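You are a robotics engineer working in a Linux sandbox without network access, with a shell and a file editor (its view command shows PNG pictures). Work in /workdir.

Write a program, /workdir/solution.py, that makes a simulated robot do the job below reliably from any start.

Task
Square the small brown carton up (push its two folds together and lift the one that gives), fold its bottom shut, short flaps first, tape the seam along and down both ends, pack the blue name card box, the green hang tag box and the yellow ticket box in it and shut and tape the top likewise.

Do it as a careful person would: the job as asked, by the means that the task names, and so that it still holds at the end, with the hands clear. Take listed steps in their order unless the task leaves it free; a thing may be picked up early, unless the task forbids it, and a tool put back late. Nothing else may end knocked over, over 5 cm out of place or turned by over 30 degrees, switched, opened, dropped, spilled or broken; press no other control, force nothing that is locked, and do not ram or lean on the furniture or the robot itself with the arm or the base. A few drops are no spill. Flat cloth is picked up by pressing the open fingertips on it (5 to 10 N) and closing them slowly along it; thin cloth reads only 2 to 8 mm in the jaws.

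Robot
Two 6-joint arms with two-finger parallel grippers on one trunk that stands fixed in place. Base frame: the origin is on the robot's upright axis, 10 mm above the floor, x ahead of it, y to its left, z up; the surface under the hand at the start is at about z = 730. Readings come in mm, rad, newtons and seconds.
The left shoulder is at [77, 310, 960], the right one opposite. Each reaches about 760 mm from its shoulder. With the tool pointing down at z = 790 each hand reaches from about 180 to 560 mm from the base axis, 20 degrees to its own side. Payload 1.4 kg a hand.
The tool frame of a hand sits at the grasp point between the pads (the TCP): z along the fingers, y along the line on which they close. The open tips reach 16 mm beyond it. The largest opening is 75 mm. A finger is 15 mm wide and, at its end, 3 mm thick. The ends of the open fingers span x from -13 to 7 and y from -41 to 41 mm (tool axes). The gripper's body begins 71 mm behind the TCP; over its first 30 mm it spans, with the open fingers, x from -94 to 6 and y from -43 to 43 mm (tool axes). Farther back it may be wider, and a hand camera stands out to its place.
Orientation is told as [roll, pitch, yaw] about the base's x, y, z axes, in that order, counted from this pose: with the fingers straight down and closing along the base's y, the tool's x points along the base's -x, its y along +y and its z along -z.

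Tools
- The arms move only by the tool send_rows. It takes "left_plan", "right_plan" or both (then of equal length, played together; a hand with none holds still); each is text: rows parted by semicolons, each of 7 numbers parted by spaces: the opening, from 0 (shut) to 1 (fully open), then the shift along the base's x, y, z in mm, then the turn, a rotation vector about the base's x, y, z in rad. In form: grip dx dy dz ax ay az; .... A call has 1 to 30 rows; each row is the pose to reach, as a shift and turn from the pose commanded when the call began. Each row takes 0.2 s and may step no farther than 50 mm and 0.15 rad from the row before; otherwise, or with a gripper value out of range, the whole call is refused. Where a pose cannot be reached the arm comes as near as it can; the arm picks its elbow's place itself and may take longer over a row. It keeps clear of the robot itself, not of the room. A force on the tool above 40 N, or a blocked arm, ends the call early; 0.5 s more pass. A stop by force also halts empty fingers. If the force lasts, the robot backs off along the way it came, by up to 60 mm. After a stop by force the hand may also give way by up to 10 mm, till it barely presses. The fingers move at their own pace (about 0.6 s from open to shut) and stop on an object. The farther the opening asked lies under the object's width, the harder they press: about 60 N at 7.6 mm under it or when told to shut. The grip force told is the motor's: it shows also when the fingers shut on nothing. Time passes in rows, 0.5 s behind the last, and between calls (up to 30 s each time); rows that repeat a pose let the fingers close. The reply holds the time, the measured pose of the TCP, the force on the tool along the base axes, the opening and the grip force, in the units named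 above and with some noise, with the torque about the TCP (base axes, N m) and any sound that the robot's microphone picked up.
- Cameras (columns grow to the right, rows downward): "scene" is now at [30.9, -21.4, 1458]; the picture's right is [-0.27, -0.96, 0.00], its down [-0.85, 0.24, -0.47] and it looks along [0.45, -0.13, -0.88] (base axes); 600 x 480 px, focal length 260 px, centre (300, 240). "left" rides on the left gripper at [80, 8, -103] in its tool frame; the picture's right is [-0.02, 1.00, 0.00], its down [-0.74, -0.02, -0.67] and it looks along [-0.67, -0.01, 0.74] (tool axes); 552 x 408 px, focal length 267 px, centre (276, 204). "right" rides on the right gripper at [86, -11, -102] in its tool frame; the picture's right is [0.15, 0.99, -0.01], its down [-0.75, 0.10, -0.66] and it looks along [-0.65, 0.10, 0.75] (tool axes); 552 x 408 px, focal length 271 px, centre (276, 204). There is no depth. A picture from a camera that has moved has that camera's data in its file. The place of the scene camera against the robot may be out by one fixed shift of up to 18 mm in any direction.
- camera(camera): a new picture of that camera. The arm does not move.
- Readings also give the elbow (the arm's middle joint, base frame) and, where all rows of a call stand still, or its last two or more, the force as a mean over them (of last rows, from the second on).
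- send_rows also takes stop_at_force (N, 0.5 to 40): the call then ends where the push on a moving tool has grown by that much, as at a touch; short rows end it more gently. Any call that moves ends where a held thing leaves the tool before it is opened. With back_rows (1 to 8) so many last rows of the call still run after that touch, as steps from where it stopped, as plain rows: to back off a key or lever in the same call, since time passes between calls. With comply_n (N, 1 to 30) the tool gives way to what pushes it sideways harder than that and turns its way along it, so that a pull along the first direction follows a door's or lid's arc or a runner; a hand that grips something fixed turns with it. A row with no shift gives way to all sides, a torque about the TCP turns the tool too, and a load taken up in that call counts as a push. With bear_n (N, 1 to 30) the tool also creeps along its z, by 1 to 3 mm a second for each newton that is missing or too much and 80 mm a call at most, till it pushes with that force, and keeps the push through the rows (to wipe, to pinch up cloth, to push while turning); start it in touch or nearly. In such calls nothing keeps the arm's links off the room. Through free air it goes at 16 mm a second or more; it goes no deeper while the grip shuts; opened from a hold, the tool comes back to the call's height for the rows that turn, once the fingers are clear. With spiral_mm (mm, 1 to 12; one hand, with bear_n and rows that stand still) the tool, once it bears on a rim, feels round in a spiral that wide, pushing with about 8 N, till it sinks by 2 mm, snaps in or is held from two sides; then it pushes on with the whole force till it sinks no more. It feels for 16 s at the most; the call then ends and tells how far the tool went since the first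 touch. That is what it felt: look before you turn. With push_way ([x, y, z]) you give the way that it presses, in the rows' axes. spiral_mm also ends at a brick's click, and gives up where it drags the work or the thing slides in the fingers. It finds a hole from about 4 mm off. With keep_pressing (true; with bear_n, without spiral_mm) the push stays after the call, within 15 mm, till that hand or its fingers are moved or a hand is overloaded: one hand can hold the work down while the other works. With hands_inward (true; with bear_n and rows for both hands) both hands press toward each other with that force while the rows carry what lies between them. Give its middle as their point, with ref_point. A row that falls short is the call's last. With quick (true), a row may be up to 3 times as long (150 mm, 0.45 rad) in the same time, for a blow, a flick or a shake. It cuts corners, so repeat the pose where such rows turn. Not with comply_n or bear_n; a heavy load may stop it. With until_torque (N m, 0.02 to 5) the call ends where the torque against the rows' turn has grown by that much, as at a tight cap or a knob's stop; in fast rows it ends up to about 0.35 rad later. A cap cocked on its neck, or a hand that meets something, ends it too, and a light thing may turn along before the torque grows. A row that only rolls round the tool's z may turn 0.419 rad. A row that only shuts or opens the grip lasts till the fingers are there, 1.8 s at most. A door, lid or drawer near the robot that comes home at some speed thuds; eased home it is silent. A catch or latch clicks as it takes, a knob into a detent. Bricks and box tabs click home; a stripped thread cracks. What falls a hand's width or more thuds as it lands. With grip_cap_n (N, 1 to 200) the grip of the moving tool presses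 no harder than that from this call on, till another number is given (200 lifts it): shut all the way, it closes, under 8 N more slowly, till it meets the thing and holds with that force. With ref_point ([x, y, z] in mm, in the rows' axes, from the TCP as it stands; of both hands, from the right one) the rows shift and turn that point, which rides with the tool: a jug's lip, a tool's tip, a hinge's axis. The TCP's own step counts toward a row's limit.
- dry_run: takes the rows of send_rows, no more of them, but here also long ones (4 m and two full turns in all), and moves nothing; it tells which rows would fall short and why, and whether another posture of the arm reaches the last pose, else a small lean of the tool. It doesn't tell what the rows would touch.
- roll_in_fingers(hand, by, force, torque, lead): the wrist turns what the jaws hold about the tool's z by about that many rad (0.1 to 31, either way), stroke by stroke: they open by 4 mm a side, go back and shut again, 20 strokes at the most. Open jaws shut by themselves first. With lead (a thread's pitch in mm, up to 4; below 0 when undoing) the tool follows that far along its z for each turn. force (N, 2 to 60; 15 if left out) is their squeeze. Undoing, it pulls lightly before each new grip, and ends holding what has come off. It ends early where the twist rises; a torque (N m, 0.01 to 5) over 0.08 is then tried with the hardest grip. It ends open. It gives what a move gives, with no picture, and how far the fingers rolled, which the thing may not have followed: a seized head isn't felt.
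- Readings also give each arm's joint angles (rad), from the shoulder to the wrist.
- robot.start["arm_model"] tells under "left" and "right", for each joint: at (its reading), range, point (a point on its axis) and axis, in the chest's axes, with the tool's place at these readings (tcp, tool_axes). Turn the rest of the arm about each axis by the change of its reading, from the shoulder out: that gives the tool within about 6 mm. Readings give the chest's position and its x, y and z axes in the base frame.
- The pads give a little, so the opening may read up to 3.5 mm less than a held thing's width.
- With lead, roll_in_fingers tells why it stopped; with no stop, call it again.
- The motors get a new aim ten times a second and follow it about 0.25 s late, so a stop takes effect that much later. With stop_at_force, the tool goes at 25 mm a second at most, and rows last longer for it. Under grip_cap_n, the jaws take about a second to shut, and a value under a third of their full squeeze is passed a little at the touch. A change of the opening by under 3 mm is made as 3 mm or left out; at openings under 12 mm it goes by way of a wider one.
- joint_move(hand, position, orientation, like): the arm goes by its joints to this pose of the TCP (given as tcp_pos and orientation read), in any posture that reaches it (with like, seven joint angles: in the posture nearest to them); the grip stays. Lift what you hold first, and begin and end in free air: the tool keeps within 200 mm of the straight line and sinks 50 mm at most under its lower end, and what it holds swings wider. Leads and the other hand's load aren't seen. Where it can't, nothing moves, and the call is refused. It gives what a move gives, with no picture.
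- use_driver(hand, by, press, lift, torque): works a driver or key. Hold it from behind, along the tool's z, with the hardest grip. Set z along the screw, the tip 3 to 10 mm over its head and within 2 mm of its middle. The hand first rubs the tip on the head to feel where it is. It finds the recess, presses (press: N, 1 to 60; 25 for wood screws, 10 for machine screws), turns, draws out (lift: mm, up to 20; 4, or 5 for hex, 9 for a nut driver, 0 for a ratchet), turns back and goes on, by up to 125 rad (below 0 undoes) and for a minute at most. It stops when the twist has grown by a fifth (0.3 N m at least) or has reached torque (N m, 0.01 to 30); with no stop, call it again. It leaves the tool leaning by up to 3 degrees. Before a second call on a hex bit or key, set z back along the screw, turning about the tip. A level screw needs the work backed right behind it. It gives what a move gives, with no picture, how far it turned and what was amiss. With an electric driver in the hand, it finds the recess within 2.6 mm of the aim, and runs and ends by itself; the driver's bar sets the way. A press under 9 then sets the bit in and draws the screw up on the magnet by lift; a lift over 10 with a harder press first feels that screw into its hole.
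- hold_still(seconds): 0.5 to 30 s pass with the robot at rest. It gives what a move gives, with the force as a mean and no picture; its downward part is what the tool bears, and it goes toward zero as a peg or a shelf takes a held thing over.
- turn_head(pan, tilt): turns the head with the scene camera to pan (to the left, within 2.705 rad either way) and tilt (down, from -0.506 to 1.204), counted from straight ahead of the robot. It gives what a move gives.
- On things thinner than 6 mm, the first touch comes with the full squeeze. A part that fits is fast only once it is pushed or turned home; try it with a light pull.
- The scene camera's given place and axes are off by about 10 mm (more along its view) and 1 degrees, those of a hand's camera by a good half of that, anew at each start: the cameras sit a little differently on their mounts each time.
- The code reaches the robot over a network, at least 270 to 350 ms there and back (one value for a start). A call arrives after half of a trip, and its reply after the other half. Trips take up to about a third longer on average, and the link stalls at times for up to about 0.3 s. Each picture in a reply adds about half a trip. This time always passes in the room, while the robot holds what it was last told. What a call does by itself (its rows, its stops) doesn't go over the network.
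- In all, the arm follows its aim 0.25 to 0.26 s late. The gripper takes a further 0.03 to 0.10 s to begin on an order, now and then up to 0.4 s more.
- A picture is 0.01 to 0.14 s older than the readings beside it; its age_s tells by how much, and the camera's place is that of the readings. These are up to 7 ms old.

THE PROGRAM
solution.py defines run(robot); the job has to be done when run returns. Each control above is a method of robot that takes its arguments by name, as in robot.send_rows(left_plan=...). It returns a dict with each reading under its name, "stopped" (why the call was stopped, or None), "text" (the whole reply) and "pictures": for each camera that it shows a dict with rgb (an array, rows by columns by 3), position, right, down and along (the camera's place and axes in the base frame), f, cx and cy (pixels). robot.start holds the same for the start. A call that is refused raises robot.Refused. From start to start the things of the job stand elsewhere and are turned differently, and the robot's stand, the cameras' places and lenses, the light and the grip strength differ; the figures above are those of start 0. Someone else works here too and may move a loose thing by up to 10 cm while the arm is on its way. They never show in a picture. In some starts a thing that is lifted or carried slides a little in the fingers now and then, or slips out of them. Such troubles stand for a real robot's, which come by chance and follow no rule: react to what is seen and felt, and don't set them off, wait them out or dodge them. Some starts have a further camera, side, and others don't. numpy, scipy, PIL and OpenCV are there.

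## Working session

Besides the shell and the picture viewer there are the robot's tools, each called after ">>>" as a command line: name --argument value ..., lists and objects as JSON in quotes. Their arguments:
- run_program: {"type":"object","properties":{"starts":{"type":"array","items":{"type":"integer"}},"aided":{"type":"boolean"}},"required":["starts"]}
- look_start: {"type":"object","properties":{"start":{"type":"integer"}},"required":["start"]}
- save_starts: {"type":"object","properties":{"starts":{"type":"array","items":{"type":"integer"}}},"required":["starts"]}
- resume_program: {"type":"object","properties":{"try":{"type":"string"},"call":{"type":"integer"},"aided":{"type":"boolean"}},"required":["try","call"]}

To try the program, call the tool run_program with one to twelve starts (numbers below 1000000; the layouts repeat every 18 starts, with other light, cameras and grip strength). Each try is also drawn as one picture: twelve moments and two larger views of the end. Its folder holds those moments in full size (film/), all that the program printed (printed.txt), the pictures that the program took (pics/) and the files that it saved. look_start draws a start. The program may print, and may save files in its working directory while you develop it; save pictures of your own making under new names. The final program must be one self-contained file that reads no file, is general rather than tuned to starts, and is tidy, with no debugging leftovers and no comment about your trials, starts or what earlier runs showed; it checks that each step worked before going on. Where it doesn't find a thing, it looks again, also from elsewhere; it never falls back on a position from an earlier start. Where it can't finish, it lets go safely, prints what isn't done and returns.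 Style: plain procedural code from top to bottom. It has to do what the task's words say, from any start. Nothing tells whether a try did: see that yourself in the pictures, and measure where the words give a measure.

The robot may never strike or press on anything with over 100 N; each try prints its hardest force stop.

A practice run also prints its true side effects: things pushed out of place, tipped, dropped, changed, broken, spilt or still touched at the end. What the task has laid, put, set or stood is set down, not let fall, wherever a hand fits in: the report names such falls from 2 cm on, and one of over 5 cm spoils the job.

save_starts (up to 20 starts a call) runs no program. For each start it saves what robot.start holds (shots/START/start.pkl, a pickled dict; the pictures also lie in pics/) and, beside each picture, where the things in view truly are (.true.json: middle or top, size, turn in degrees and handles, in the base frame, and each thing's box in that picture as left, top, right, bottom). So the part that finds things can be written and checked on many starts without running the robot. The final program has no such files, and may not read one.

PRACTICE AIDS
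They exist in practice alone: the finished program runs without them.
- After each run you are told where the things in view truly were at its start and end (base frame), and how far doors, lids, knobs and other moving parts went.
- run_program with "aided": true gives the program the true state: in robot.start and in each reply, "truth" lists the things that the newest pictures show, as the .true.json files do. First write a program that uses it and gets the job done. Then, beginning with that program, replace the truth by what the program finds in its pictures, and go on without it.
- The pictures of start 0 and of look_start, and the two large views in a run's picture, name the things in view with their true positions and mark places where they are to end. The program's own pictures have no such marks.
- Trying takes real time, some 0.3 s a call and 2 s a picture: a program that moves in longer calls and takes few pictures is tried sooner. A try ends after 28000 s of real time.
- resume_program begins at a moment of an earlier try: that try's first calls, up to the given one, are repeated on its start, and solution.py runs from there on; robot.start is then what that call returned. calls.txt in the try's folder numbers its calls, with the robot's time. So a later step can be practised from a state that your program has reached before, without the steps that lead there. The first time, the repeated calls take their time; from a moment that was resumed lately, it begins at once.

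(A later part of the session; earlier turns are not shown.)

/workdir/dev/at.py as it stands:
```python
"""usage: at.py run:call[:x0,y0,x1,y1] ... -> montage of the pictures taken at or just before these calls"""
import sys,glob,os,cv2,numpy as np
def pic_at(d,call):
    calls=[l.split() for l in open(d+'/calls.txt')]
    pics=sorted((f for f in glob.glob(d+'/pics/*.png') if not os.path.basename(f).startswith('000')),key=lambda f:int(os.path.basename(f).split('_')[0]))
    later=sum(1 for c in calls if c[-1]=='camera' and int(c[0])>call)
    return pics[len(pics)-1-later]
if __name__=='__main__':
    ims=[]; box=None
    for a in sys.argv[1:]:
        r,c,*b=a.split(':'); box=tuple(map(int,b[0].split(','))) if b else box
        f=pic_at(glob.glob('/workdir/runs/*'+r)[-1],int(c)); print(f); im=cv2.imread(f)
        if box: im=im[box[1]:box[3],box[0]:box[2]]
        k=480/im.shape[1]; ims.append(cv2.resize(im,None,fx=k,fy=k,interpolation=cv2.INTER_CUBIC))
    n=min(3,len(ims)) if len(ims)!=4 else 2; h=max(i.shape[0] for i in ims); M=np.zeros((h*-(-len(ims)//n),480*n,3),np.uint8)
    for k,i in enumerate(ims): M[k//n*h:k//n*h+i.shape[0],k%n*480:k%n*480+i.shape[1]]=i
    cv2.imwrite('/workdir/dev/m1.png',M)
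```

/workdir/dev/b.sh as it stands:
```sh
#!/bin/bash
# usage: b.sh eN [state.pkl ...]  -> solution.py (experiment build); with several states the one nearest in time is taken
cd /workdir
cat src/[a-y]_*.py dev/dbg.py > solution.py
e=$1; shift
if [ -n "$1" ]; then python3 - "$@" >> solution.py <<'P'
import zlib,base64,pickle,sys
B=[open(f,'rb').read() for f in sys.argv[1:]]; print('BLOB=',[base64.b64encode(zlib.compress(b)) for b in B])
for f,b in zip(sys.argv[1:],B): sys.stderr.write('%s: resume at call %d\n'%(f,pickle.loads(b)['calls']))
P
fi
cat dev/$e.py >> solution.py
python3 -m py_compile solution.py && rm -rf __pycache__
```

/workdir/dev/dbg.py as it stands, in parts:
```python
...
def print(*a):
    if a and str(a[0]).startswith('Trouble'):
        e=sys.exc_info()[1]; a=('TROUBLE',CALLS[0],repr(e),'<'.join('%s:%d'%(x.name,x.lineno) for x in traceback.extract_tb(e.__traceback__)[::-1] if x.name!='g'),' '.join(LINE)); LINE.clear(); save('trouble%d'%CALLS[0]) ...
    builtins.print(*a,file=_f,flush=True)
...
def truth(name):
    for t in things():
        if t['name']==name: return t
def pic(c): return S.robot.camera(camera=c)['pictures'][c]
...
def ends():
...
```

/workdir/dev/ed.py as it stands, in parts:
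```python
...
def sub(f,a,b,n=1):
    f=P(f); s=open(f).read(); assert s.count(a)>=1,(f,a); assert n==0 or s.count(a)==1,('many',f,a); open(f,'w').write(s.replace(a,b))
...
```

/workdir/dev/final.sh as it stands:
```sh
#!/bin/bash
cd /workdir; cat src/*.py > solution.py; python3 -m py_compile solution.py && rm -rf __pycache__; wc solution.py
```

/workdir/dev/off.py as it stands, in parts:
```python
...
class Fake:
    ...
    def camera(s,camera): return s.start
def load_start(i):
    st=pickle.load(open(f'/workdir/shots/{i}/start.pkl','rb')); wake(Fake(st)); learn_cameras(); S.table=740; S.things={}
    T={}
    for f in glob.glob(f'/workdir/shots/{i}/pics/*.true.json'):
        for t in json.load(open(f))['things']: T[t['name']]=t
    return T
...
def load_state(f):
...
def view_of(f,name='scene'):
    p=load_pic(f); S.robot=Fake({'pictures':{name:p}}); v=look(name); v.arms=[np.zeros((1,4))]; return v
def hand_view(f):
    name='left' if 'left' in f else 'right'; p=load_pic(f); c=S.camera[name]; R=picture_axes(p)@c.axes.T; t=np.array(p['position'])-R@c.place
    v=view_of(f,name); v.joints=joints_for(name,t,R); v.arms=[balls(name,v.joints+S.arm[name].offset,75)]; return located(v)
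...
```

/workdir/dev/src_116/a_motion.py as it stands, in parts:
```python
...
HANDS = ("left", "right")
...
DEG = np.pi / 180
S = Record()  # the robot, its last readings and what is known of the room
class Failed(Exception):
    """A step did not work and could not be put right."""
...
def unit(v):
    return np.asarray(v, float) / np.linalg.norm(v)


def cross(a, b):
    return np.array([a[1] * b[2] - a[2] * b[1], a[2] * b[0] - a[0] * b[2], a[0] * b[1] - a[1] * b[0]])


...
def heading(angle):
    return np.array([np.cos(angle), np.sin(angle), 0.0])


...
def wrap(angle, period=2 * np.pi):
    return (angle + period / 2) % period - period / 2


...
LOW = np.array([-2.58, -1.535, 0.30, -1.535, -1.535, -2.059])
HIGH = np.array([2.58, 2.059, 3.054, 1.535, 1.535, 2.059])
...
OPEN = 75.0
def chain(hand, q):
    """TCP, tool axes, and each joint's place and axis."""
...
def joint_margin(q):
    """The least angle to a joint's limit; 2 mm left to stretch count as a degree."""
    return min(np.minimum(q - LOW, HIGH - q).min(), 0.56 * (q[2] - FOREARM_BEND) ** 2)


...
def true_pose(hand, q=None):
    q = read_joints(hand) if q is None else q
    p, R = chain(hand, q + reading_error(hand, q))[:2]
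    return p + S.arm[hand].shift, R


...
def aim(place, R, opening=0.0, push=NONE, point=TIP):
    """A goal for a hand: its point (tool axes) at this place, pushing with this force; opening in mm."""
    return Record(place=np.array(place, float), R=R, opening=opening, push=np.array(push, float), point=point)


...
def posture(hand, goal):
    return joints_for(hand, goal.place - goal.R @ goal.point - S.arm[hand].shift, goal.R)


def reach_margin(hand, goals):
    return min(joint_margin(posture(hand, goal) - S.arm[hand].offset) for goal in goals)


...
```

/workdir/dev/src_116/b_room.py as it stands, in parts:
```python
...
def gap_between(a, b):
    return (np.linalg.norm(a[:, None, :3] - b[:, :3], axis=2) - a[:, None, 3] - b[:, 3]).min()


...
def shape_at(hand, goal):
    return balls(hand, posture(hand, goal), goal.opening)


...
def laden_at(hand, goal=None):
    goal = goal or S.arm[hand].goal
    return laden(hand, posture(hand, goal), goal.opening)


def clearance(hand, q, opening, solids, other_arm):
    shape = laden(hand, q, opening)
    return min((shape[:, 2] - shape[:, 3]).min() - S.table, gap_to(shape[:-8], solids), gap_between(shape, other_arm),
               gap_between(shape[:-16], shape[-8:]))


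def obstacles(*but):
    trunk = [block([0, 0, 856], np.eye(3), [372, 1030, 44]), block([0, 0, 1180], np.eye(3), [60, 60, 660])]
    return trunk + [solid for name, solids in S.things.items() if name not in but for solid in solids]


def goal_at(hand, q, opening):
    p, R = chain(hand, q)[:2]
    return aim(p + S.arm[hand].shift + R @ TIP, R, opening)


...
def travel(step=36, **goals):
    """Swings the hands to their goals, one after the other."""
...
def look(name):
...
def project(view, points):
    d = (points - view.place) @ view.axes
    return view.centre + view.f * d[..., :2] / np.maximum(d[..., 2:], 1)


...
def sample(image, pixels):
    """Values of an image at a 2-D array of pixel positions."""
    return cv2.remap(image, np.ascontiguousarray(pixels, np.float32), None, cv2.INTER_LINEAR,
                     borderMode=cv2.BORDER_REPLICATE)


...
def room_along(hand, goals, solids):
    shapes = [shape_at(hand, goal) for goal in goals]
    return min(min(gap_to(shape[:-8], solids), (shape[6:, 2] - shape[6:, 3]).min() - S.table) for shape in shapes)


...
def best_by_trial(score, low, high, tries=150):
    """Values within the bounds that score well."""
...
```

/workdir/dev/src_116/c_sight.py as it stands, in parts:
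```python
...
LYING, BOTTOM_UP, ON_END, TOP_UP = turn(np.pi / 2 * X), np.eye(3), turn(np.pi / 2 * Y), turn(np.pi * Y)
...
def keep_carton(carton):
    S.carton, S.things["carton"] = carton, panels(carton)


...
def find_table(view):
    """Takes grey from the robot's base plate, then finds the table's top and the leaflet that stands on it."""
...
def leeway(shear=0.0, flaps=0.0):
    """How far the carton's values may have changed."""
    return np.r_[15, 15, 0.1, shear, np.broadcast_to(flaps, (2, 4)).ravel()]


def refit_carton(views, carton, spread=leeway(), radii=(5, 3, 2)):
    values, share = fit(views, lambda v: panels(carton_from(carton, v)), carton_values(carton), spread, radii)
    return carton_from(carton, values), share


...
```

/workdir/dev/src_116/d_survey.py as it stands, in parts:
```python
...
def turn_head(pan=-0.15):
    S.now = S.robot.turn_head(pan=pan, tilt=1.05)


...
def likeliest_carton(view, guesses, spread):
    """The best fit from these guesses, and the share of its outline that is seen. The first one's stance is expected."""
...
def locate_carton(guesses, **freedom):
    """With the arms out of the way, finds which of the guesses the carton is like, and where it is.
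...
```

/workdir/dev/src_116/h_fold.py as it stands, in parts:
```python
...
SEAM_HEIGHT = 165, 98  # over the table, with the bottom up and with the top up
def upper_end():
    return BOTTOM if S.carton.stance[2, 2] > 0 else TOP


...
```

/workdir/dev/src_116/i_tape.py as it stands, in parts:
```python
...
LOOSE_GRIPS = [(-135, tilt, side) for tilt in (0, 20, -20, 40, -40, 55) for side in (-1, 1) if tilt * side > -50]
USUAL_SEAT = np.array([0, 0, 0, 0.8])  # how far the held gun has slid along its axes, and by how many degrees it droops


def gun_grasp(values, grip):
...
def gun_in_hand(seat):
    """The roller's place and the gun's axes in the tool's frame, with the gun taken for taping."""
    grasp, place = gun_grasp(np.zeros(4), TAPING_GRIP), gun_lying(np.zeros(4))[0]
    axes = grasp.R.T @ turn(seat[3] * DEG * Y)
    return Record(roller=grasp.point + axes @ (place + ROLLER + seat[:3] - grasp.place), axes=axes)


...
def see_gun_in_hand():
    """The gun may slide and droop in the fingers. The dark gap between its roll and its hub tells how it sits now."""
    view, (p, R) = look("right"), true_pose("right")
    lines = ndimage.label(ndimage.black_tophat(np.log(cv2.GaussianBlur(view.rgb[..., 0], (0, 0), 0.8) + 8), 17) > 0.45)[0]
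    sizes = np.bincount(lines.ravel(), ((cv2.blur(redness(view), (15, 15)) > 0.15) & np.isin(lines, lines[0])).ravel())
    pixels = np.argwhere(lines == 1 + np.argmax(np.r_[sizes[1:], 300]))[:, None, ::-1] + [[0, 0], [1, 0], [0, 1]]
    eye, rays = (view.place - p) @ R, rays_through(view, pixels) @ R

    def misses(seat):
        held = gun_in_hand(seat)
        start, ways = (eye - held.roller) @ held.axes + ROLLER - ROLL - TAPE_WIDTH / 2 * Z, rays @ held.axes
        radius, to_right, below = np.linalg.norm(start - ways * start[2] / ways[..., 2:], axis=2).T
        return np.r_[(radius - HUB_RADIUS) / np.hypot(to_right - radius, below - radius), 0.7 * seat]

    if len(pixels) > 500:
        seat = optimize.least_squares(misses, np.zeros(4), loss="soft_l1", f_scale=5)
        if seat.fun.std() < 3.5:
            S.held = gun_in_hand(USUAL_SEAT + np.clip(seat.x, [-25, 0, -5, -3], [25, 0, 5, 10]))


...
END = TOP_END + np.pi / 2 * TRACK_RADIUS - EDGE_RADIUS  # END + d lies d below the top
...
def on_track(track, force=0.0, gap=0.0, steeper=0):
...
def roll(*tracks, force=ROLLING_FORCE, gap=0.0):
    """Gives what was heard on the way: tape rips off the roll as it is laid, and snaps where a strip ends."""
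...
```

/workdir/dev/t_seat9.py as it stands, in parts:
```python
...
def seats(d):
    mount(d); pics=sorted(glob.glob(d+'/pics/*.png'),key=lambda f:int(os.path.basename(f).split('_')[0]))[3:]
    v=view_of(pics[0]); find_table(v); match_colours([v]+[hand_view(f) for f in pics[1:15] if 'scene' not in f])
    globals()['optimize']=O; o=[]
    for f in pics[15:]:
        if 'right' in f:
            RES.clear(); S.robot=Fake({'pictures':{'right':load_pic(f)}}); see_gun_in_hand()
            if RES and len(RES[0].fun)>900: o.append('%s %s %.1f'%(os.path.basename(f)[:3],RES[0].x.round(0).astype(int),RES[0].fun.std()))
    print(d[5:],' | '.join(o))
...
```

```bash
cd /workdir && sed -n '388,416p' runs/116_start176/calls.txt | awk '{printf "%s %s %s; ",$1,$2,substr($4,1,1)}'; python3 dev/at.py 116_start176:384 116_start176:387 116_start176:393 116_start176:406 116_start176:409 116_start176:415 >/tmp/p.txt; cat > dev/t_j.py <<'E'
exec(open('/workdir/dev/off.py').read())
load_start(176); print(LOW/DEG,HIGH/DEG)
for f in open('/tmp/p.txt').read().split():
    if 'left' in f: v=hand_view(f); print(f[-12:],(v.joints/DEG).round(),true_pose('left',v.joints)[0].round())
E
python3 dev/t_j.py
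```

```text
388 1071.4 s; 389 1072.4 s; 390 1079.5 s; 391 1081.2 s; 392 1086.7 s; 393 1087.0 c; 394 1092.0 s; 395 1093.2 j; 396 1094.3 s; 397 1095.4 j; 398 1096.5 s; 399 1097.7 j; 400 1098.8 s; 401 1100.0 j; 402 1102.5 s; 403 1103.8 s; 404 1108.6 s; 405 1113.5 s; 406 1114.0 c; 407 1114.9 c; 408 1128.0 s; 409 1128.3 c; 410 1133.3 s; 411 1134.5 j; 412 1135.6 s; 413 1136.8 j; 414 1137.9 s; 415 1138.3 c; 416 1142.7 s; [-147.82  -87.95   17.19  -87.95  -87.95 -117.97] [147.82 117.97 174.98  87.95  87.95 117.97]
420_left.png [-58.  20.  85.  61.  25.  29.] [334.  26. 981.]
423_left.png [-11.  62.  57.  29. -28. -88.] [627.  69. 842.]
430_left.png [ -3.  45.  66.  52. -25. -60.] [550. 172. 906.]
446_left.png [ -5.  48.  60.  55. -25. -61.] [556. 156. 903.]
452_left.png [-24.  63.  40.  54.  35. -60.] [612. 127. 856.]
```

View /workdir/dev/m1.png

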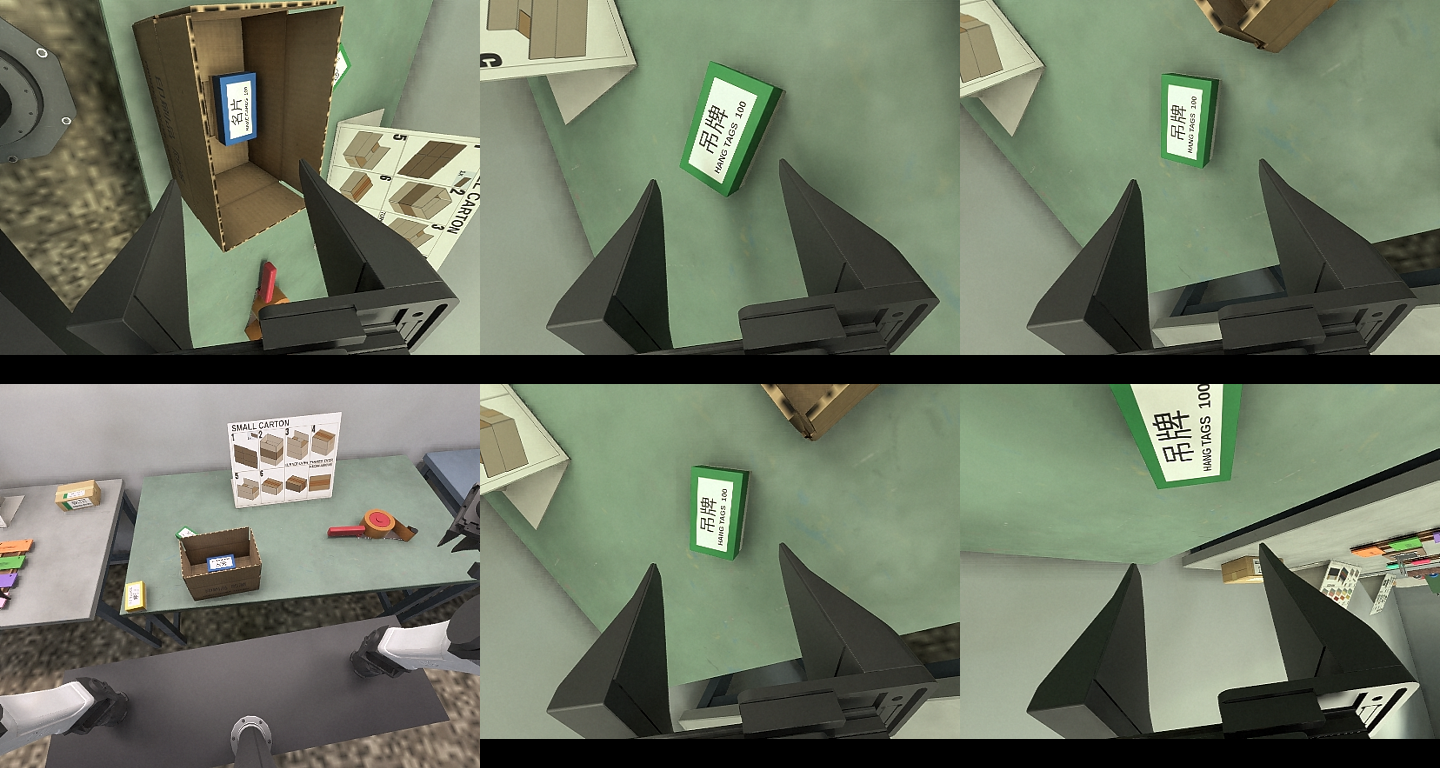

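```bash
cd /workdir; cat > dev/t_droop.py <<'E'
exec(open('/workdir/dev/off.py').read())
for d in sorted(glob.glob('runs/112_*'))[:8]:
    o=[]
    for f in ('held7','held15'):
        try: load_state(f'{d}/state_{f}.pkl')
        except FileNotFoundError: continue
        S.seam = Record(top=S.carton.place + (S.table + SEAM_HEIGHT[upper_end()] - 1) * Z, way=-heading(wrap(S.carton.yaw, np.pi)))
        L=laden_at('left')
        for droop in (0,10,16):
            S.held=gun_in_hand(np.array([0,0,0,droop])); tr=[on_track(t) for t in (-END-54,-END-20,-90,-41,20,90,END+30,END+57)]
            o.append('%d:%3.0f/%3.0f/%3.0f'%(droop,reach_margin('right',tr)/DEG,min(gap_between(shape_at('right',g),L) for g in tr[:4]),room_along('right',tr,obstacles('carton'))))
        o.append('|')
    print(d[-3:],*o)
E
python3 dev/t_droop.py
```

```text
144 0: 11/ 56/ 43 10: 14/ 55/ 34 16:  6/ 55/ 30 | 0:  9/ 64/ 25 10: 22/ 64/ 18 16: 26/ 63/  5 |
145 0: 13/ 50/ 53 10: 16/ 50/ 45 16:  8/ 50/ 37 | 0:  4/ 61/ 26 10: 14/ 60/ 35 16: 18/ 60/ 29 |
146 0:  6/ 59/ 31 10:  9/ 59/ 16 16:  2/ 60/  6 | 0: 15/ 65/ 14 10: 28/ 64/  8 16: 20/ 63/ -4 |
147 0: 12/ 52/ 30 10: 18/ 52/ 22 16: 10/ 52/ 18 | 0: 10/ 55/ 26 10: 18/ 55/ 20 16: 21/ 55/ 15 |
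148 0: 12/ 61/ 26 10: 17/ 61/ 18 16: 10/ 61/ 15 | 0: 20/ 66/ 25 10: 23/ 66/ 16 16: 15/ 65/  7 |
149 0:  8/ 48/ 49 10: 11/ 48/ 38 16:  3/ 49/ 33 | 0:  9/ 59/ 26 10: 13/ 58/ 35 16: 14/ 58/ 36 |
150 0:  9/ 64/ 30 10: 15/ 63/ 15 16:  6/ 63/  8 | 0: 17/ 64/ 36 10: 22/ 63/ 24 16: 14/ 62/ 12 |
151 0: 12/ 52/ 68 10: -7/ 52/ 57 16:-16/ 53/ 52 |
```

```bash
cd /workdir && python3 - <<'E'
exec(open('/workdir/dev/ed.py').read())
sub('i','''    """The gun may slide and droop in the fingers. The dark gap between its roll and its hub tells how it sits now."""
''','''    """The gun may slide in the fingers. The dark gap between its roll and its hub tells how it sits. Gives its droop."""
''')
sub('i','''[25, 0, 5, 10]))
''','''[25, 0, 5, MOST_DROOP]))
            return seat.x[3]
    return 0
''')
sub('i','''and by how many degrees it droops
''','''and by how many degrees it droops
MOST_DROOP = 10  # degrees that the wrist has room to make up for
''')
sub('i','''    see_gun_in_hand()
    heard = roll(track, force=0, gap=5)''','''    if see_gun_in_hand() > MOST_DROOP + 2 and track < -END:
        raise Failed("the tape gun has slid in the fingers")
    heard = roll(track, force=0, gap=5)''')
E
python3 dev/names.py
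cat > dev/ends.py <<'E'
def main(robot):
    pic('scene'); t=truth('small brown carton'); S.table=t['centre'][2]-48; turn_head(); v=look('scene'); find_table(v)
    yaw=t['yaw']*DEG; place=np.r_[t['centre'][:2],0]+71.75*heading(yaw-np.pi/2)
    keep_carton(Record(place=place,yaw=yaw,shear=np.pi/2,stance=TOP_UP,flaps=np.full((2,4),np.pi/2),taped={0,1}))
    u=heading(yaw); ims=[]
    for sgn in (1,-1):
        t=place+sgn*113*u+(S.table+78)*Z; solids=obstacles(); oa=laden_at('right')
        def goal(v):
            R=chain('left',[-0.5,0,np.pi/2,*v[:3]])[1]; d=unit(R@S.camera['left'].axes@[v[3],v[4],1]); return aim(t-v[5]*d,R,OPEN,point=S.camera['left'].place),d
        def score(v):
            g,d=goal(v); q=posture('left',g); return min(0,joint_margin(q)-0.1)*10+min(0,clearance('left',q,OPEN,solids,oa)-30)/10-sgn*d@u+min(0,-d[2]-0.5)*2
        v=best_by_trial(score,[0,-1.4,-2,-.7,-.5,130],[2.6,1.4,2,.7,-.1,260]); g,d=goal(v)
        travel(left=goal_at('left',posture('left',g),OPEN)); w=look('left'); side=cross(Z,u)
        c,share=refit_carton([w],S.carton,leeway(),(25,18,12,8,5,3,2)); a=heading(c.yaw); t=c.place+sgn*113.5*a+(S.table+98)*Z; print(share,c.place-place)
        for o,b,n in ((t-sgn*125*a,sgn*a,125),(t,-Z,110)):
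            A,B=np.meshgrid(np.arange(0,n,.5),np.arange(-80,80,.5)); im=sample(w.rgb,project(w,o+A[...,None]*b+B[...,None]*cross(Z,a))); ims.append(im*170/np.percentile(im,95))
    cv2.imwrite('ends.png',np.clip(np.hstack([ims[1][:,::-1],ims[0][:,::-1],ims[2],ims[3]]),0,255).astype(np.uint8)[...,::-1])
E
grep -n "def find_flat_carton" -A14 src/c_sight.py | grep -n "Record" ; grep -n "def keep_carton" -A6 src/c_sight.py; grep -n "def leeway" -A5 src/c_sight.py; dev/b.sh ends; tail -1 runs/116_start178/calls.txt
```

```text
unused [] lines 2624 longest 136
8:270-    return Record(place=middle, yaw=yaw, shear=FLAT, flaps=np.zeros((2, 4)), stance=LYING, taped=())
166:def keep_carton(carton):
167-    S.carton, S.things["carton"] = carton, panels(carton)
168-
169-
170-# ---------------------------------------------------------------- finding things on the table
171-
172-CELL = 3.0
282:def leeway(shear=0.0, flaps=0.0):
283-    """How far the carton's values may have changed."""
284-    return np.r_[15, 15, 0.1, shear, np.broadcast_to(flaps, (2, 4)).ravel()]
285-
286-
287-def refit_carton(views, carton, spread=leeway(), radii=(5, 3, 2)):
911 2123.9 s send_rows
```

>>> resume_program --try "116_start178" --call 911 --aided true

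```text
start 178: the program ran to its end; ended at 2126 s after 3 calls; force stops 0; side effects: none; picture: runs/118_start178/film.png
truly, at the start (base frame, mm): small brown carton middle [424.0, -162.0, 750.0], turned -85.0 degrees; blue name card box middle [404.0, 37.0, 764.0], turned -4.0 degrees; small brown carton inside top [385.0, -165.0, 821.0], turned -85.0 degrees; green hang tag box middle [636.0, 88.0, 764.0], turned 57.0 degrees; yellow ticket box middle [509.0, 126.0, 764.0], turned 92.0 degrees; small brown carton left bottom flap middle [344.0, -128.0, 756.0], turned to 0.0 degrees (shut 90.0, open 0.0); small brown carton front bottom flap middle [343.0, -169.0, 750.0], turned to 0.0 degrees (shut 90.0, open 0.0); small brown carton left wall middle [421.0, -122.0, 756.0], turned to 2.0 degrees (shut 90.0, open 0.0); small brown carton back bottom flap middle [356.0, -308.0, 758.0], turned to 0.0 degrees (shut 90.0, open 0.0); small brown carton left top flap middle [498.0, -115.0, 756.0], turned to 0.0 degrees (shut 90.0, open 0.0); small brown carton back wall middle [437.0, -301.0, 758.0], turned to 178.0 degrees (shut 90.0, open 0.0); small brown carton front top flap middle [505.0, -155.0, 750.0], turned to 0.0 degrees (shut 90.0, open 0.0); small brown carton back top flap middle [518.0, -294.0, 758.0], turned to 0.0 degrees (shut 90.0, open 0.0)
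truly, at the end (base frame, mm): 
truly, parts that move: small brown carton left bottom flap turns from 90 (shut) to 0 (open) degrees: 0 at the start, 0 to 159.3 on the way, 89.7 at the end; small brown carton front bottom flap turns from 90 (shut) to 0 (open) degrees: 0 at the start, -2.5 to 90.3 on the way, 90 at the end; small brown carton left wall turns from 90 (shut) to 0 (open) degrees: 2 at the start, 2 to 135 on the way, 89.5 at the end; small brown carton back bottom flap turns from 90 (shut) to 0 (open) degrees: 0 at the start, -2.6 to 90.4 on the way, 90 at the end; small brown carton left top flap turns from 90 (shut) to 0 (open) degrees: 0 at the start, -2.1 to 156.2 on the way, 90.1 at the end; small brown carton back wall turns from 90 (shut) to 0 (open) degrees: 178 at the start, 45 to 178 on the way, 90.5 at the end; small brown carton front top flap turns from 90 (shut) to 0 (open) degrees: 0 at the start, -10.6 to 90.5 on the way, 90.4 at the end; small brown carton back top flap turns from 90 (shut) to 0 (open) degrees: 0 at the start, -1.2 to 90.4 on the way, 90.3 at the end
```

```bash
cd /workdir; ls runs | tail -3; cat runs/118_start178/out.txt; cat runs/117_start178/out.txt 2>/dev/null | head -3
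```

```text
116_start177
116_start178
118_start178
FAILED 0 KeyError('left') learn_cameras:536<run:2709
## 3 crash  
```

```bash
cd /workdir && cat >> dev/ends.py <<'E'
_learn=learn_cameras
def learn_cameras():
    S.now=dict(S.now,pictures={h:pic(h) for h in HANDS}); _learn()
E
dev/b.sh ends
```

```text
(no output)
```

>>> resume_program --try "116_start178" --call 911 --aided true

```text
start 178: the program ran to its end; ended at 2127 s after 6 calls; force stops 0; side effects: none; picture: runs/119_start178/film.png
truly, at the start (base frame, mm): small brown carton middle [424.0, -162.0, 750.0], turned -85.0 degrees; blue name card box middle [404.0, 37.0, 764.0], turned -4.0 degrees; small brown carton inside top [385.0, -165.0, 821.0], turned -85.0 degrees; green hang tag box middle [636.0, 88.0, 764.0], turned 57.0 degrees; yellow ticket box middle [509.0, 126.0, 764.0], turned 92.0 degrees; small brown carton left bottom flap middle [344.0, -128.0, 756.0], turned to 0.0 degrees (shut 90.0, open 0.0); small brown carton front bottom flap middle [343.0, -169.0, 750.0], turned to 0.0 degrees (shut 90.0, open 0.0); small brown carton left wall middle [421.0, -122.0, 756.0], turned to 2.0 degrees (shut 90.0, open 0.0); small brown carton back bottom flap middle [356.0, -308.0, 758.0], turned to 0.0 degrees (shut 90.0, open 0.0); small brown carton left top flap middle [498.0, -115.0, 756.0], turned to 0.0 degrees (shut 90.0, open 0.0); small brown carton back wall middle [437.0, -301.0, 758.0], turned to 178.0 degrees (shut 90.0, open 0.0); small brown carton front top flap middle [505.0, -155.0, 750.0], turned to 0.0 degrees (shut 90.0, open 0.0); small brown carton back top flap middle [518.0, -294.0, 758.0], turned to 0.0 degrees (shut 90.0, open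 0.0)
truly, at the end (base frame, mm): 
truly, parts that move: small brown carton left bottom flap turns from 90 (shut) to 0 (open) degrees: 0 at the start, 0 to 0 on the way, 0 at the end; small brown carton front bottom flap turns from 90 (shut) to 0 (open) degrees: 0 at the start, 0 to 0 on the way, 0 at the end; small brown carton left wall turns from 90 (shut) to 0 (open) degrees: 2 at the start, 2 to 2 on the way, 2 at the end; small brown carton back bottom flap turns from 90 (shut) to 0 (open) degrees: 0 at the start, 0 to 0 on the way, 0 at the end; small brown carton left top flap turns from 90 (shut) to 0 (open) degrees: 0 at the start, 0 to 0 on the way, 0 at the end; small brown carton back wall turns from 90 (shut) to 0 (open) degrees: 178 at the start, 178 to 178 on the way, 178 at the end; small brown carton front top flap turns from 90 (shut) to 0 (open) degrees: 0 at the start, 0 to 0 on the way, 0 at the end; small brown carton back top flap turns from 90 (shut) to 0 (open) degrees: 0 at the start, 0 to 0 on the way, 0 at the end
```

```bash
cd /workdir && dev/final.sh; d=$(ls -d runs/*_start178 | tail -1); cat $d/out.txt; cp $d/ends.png dev/m1.png
```

```text
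  2624  15921 121852 solution.py
FAILED 3 TypeError("'NoneType' object is not subscriptable") main:2801<run:2710
## 6 crash  cp: cannot stat 'runs/119_start178/ends.png': No such file or directory
```

View /workdir/dev/m1.png

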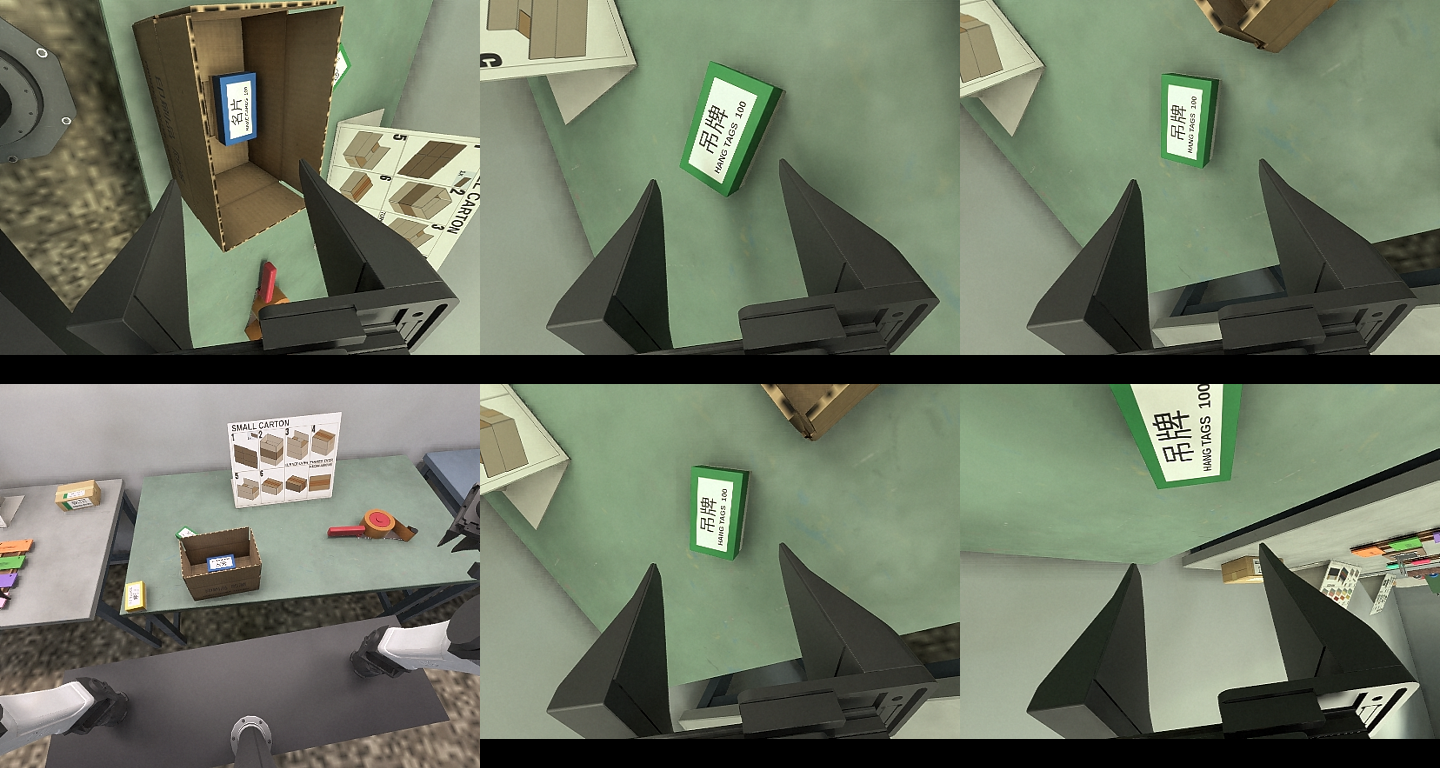

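```bash
cd /workdir && python3 - <<'E'
s=open('dev/ends.py').read()
a=s.index("    pic('scene'); t=truth"); b=s.index("    u=heading(yaw)")
s=s[:a]+'''    S.table=741; turn_head(); v=look('scene'); find_table(v)
    keep_carton(Record(place=np.array([435.,40,0]),yaw=-0.12,shear=np.pi/2,stance=TOP_UP,flaps=np.full((2,4),np.pi/2),taped={0,1}))
    c=locate_carton([S.carton]); place,yaw=c.place,wrap(c.yaw,np.pi)
'''+s[b:]
open('dev/ends.py','w').write(s)
E
cat > dev/t_ends.py <<'E'
exec(open('/workdir/dev/off.py').read())
import os
for d in sorted(glob.glob('runs/116_*')):
    load_start(0); f=sorted(glob.glob(d+'/pics/*scene.png'))[-1]; S.table=741; v=view_of(f); find_table(v)
    c=Record(place=np.array([435.,40,0]),yaw=-0.12,shear=np.pi/2,stance=TOP_UP,flaps=np.full((2,4),np.pi/2),taped={0,1})
    c,s=likeliest_carton(v,[c],leeway()); print(d[-3:],c.place.round(),round(c.yaw/DEG),round(s,2),end='; ')
E
python3 dev/t_ends.py && dev/b.sh ends
```

```text
164 [441. 113.   0.] -7 0.64; 166 [444.  97.   0.] -10 0.47; 167 [422.  58.   0.] -5 0.68; 168 [437.  99.   0.] -8 0.6; 169 [460.  55.   0.] -7 0.32; 170 [409. -63.   0.] -30 0.46; 173 [452.  55.   0.] -9 0.48; 174 [434.  48.   0.] -7 0.61; 175 [437.  15.   0.] -7 0.58; 176 [450.  21.   0.] 1 0.28; 177 [425.  44.   0.] -7 0.51; 178 [427.  55.   0.] -7 0.36; 
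```

>>> resume_program --try "116_start178" --call 911

```text
start 178: the program ran to its end; ended at 2145 s after 10 calls; force stops 0; side effects: none; picture: runs/120_start178/film.png
truly, at the start (base frame, mm): small brown carton middle [424.0, -162.0, 750.0], turned -85.0 degrees; blue name card box middle [404.0, 37.0, 764.0], turned -4.0 degrees; small brown carton inside top [385.0, -165.0, 821.0], turned -85.0 degrees; green hang tag box middle [636.0, 88.0, 764.0], turned 57.0 degrees; yellow ticket box middle [509.0, 126.0, 764.0], turned 92.0 degrees; small brown carton left bottom flap middle [344.0, -128.0, 756.0], turned to 0.0 degrees (shut 90.0, open 0.0); small brown carton front bottom flap middle [343.0, -169.0, 750.0], turned to 0.0 degrees (shut 90.0, open 0.0); small brown carton left wall middle [421.0, -122.0, 756.0], turned to 2.0 degrees (shut 90.0, open 0.0); small brown carton back bottom flap middle [356.0, -308.0, 758.0], turned to 0.0 degrees (shut 90.0, open 0.0); small brown carton left top flap middle [498.0, -115.0, 756.0], turned to 0.0 degrees (shut 90.0, open 0.0); small brown carton back wall middle [437.0, -301.0, 758.0], turned to 178.0 degrees (shut 90.0, open 0.0); small brown carton front top flap middle [505.0, -155.0, 750.0], turned to 0.0 degrees (shut 90.0, open 0.0); small brown carton back top flap middle [518.0, -294.0, 758.0], turned to 0.0 degrees (shut 90.0, open 0.0)
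truly, at the end (base frame, mm): small brown carton middle [449.0, 111.0, 795.0], turned -5.0 degrees; small brown carton left wall middle [331.0, 49.0, 795.0], turned to 89.5 degrees (shut 90.0, open 0.0); small brown carton left top flap middle [367.0, 46.0, 837.0], turned to 90.1 degrees (shut 90.0, open 0.0); small brown carton front top flap middle [445.0, 75.0, 841.0], turned to 90.4 degrees (shut 90.0, open 0.0); small brown carton back top flap middle [440.0, 3.0, 841.0], turned to 90.3 degrees (shut 90.0, open 0.0); small brown carton back wall middle [436.0, -32.0, 795.0], turned to 90.5 degrees (shut 90.0, open 0.0)
truly, parts that move: small brown carton left bottom flap turns from 90 (shut) to 0 (open) degrees: 0 at the start, 0 to 0 on the way, 0 at the end; small brown carton front bottom flap turns from 90 (shut) to 0 (open) degrees: 0 at the start, 0 to 0 on the way, 0 at the end; small brown carton left wall turns from 90 (shut) to 0 (open) degrees: 2 at the start, 2 to 89.5 on the way, 89.5 at the end; small brown carton back bottom flap turns from 90 (shut) to 0 (open) degrees: 0 at the start, 0 to 0 on the way, 0 at the end; small brown carton left top flap turns from 90 (shut) to 0 (open) degrees: 0 at the start, 0 to 90.1 on the way, 90.1 at the end; small brown carton back wall turns from 90 (shut) to 0 (open) degrees: 178 at the start, 90.5 to 178 on the way, 90.5 at the end; small brown carton front top flap turns from 90 (shut) to 0 (open) degrees: 0 at the start, 0 to 90.4 on the way, 90.4 at the end; small brown carton back top flap turns from 90 (shut) to 0 (open) degrees: 0 at the start, 0 to 90.3 on the way, 90.3 at the end
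```

```bash
cd /workdir && dev/final.sh; d=$(ls -d runs/*_start178 | tail -1); cat $d/out.txt; ls $d/ends.png
```

```text
  2624  15921 121852 solution.py
SEE 5 TOP_UP [427 55] yaw -6 sh 90 0.37  | 
0.3277310924369748 [-1.08 -4.98  0.  ]
0.3072289156626506 [ 14.54 -28.17   0.  ]
runs/120_start178/ends.png
```

View /workdir/runs/120_start178/ends.png

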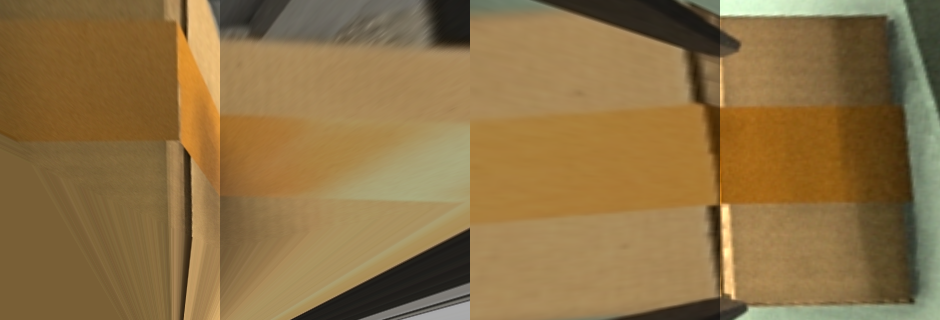

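```bash
cd /workdir && dev/final.sh && cp -r src dev/src_121
```

```text
  2624  15921 121852 solution.py
```

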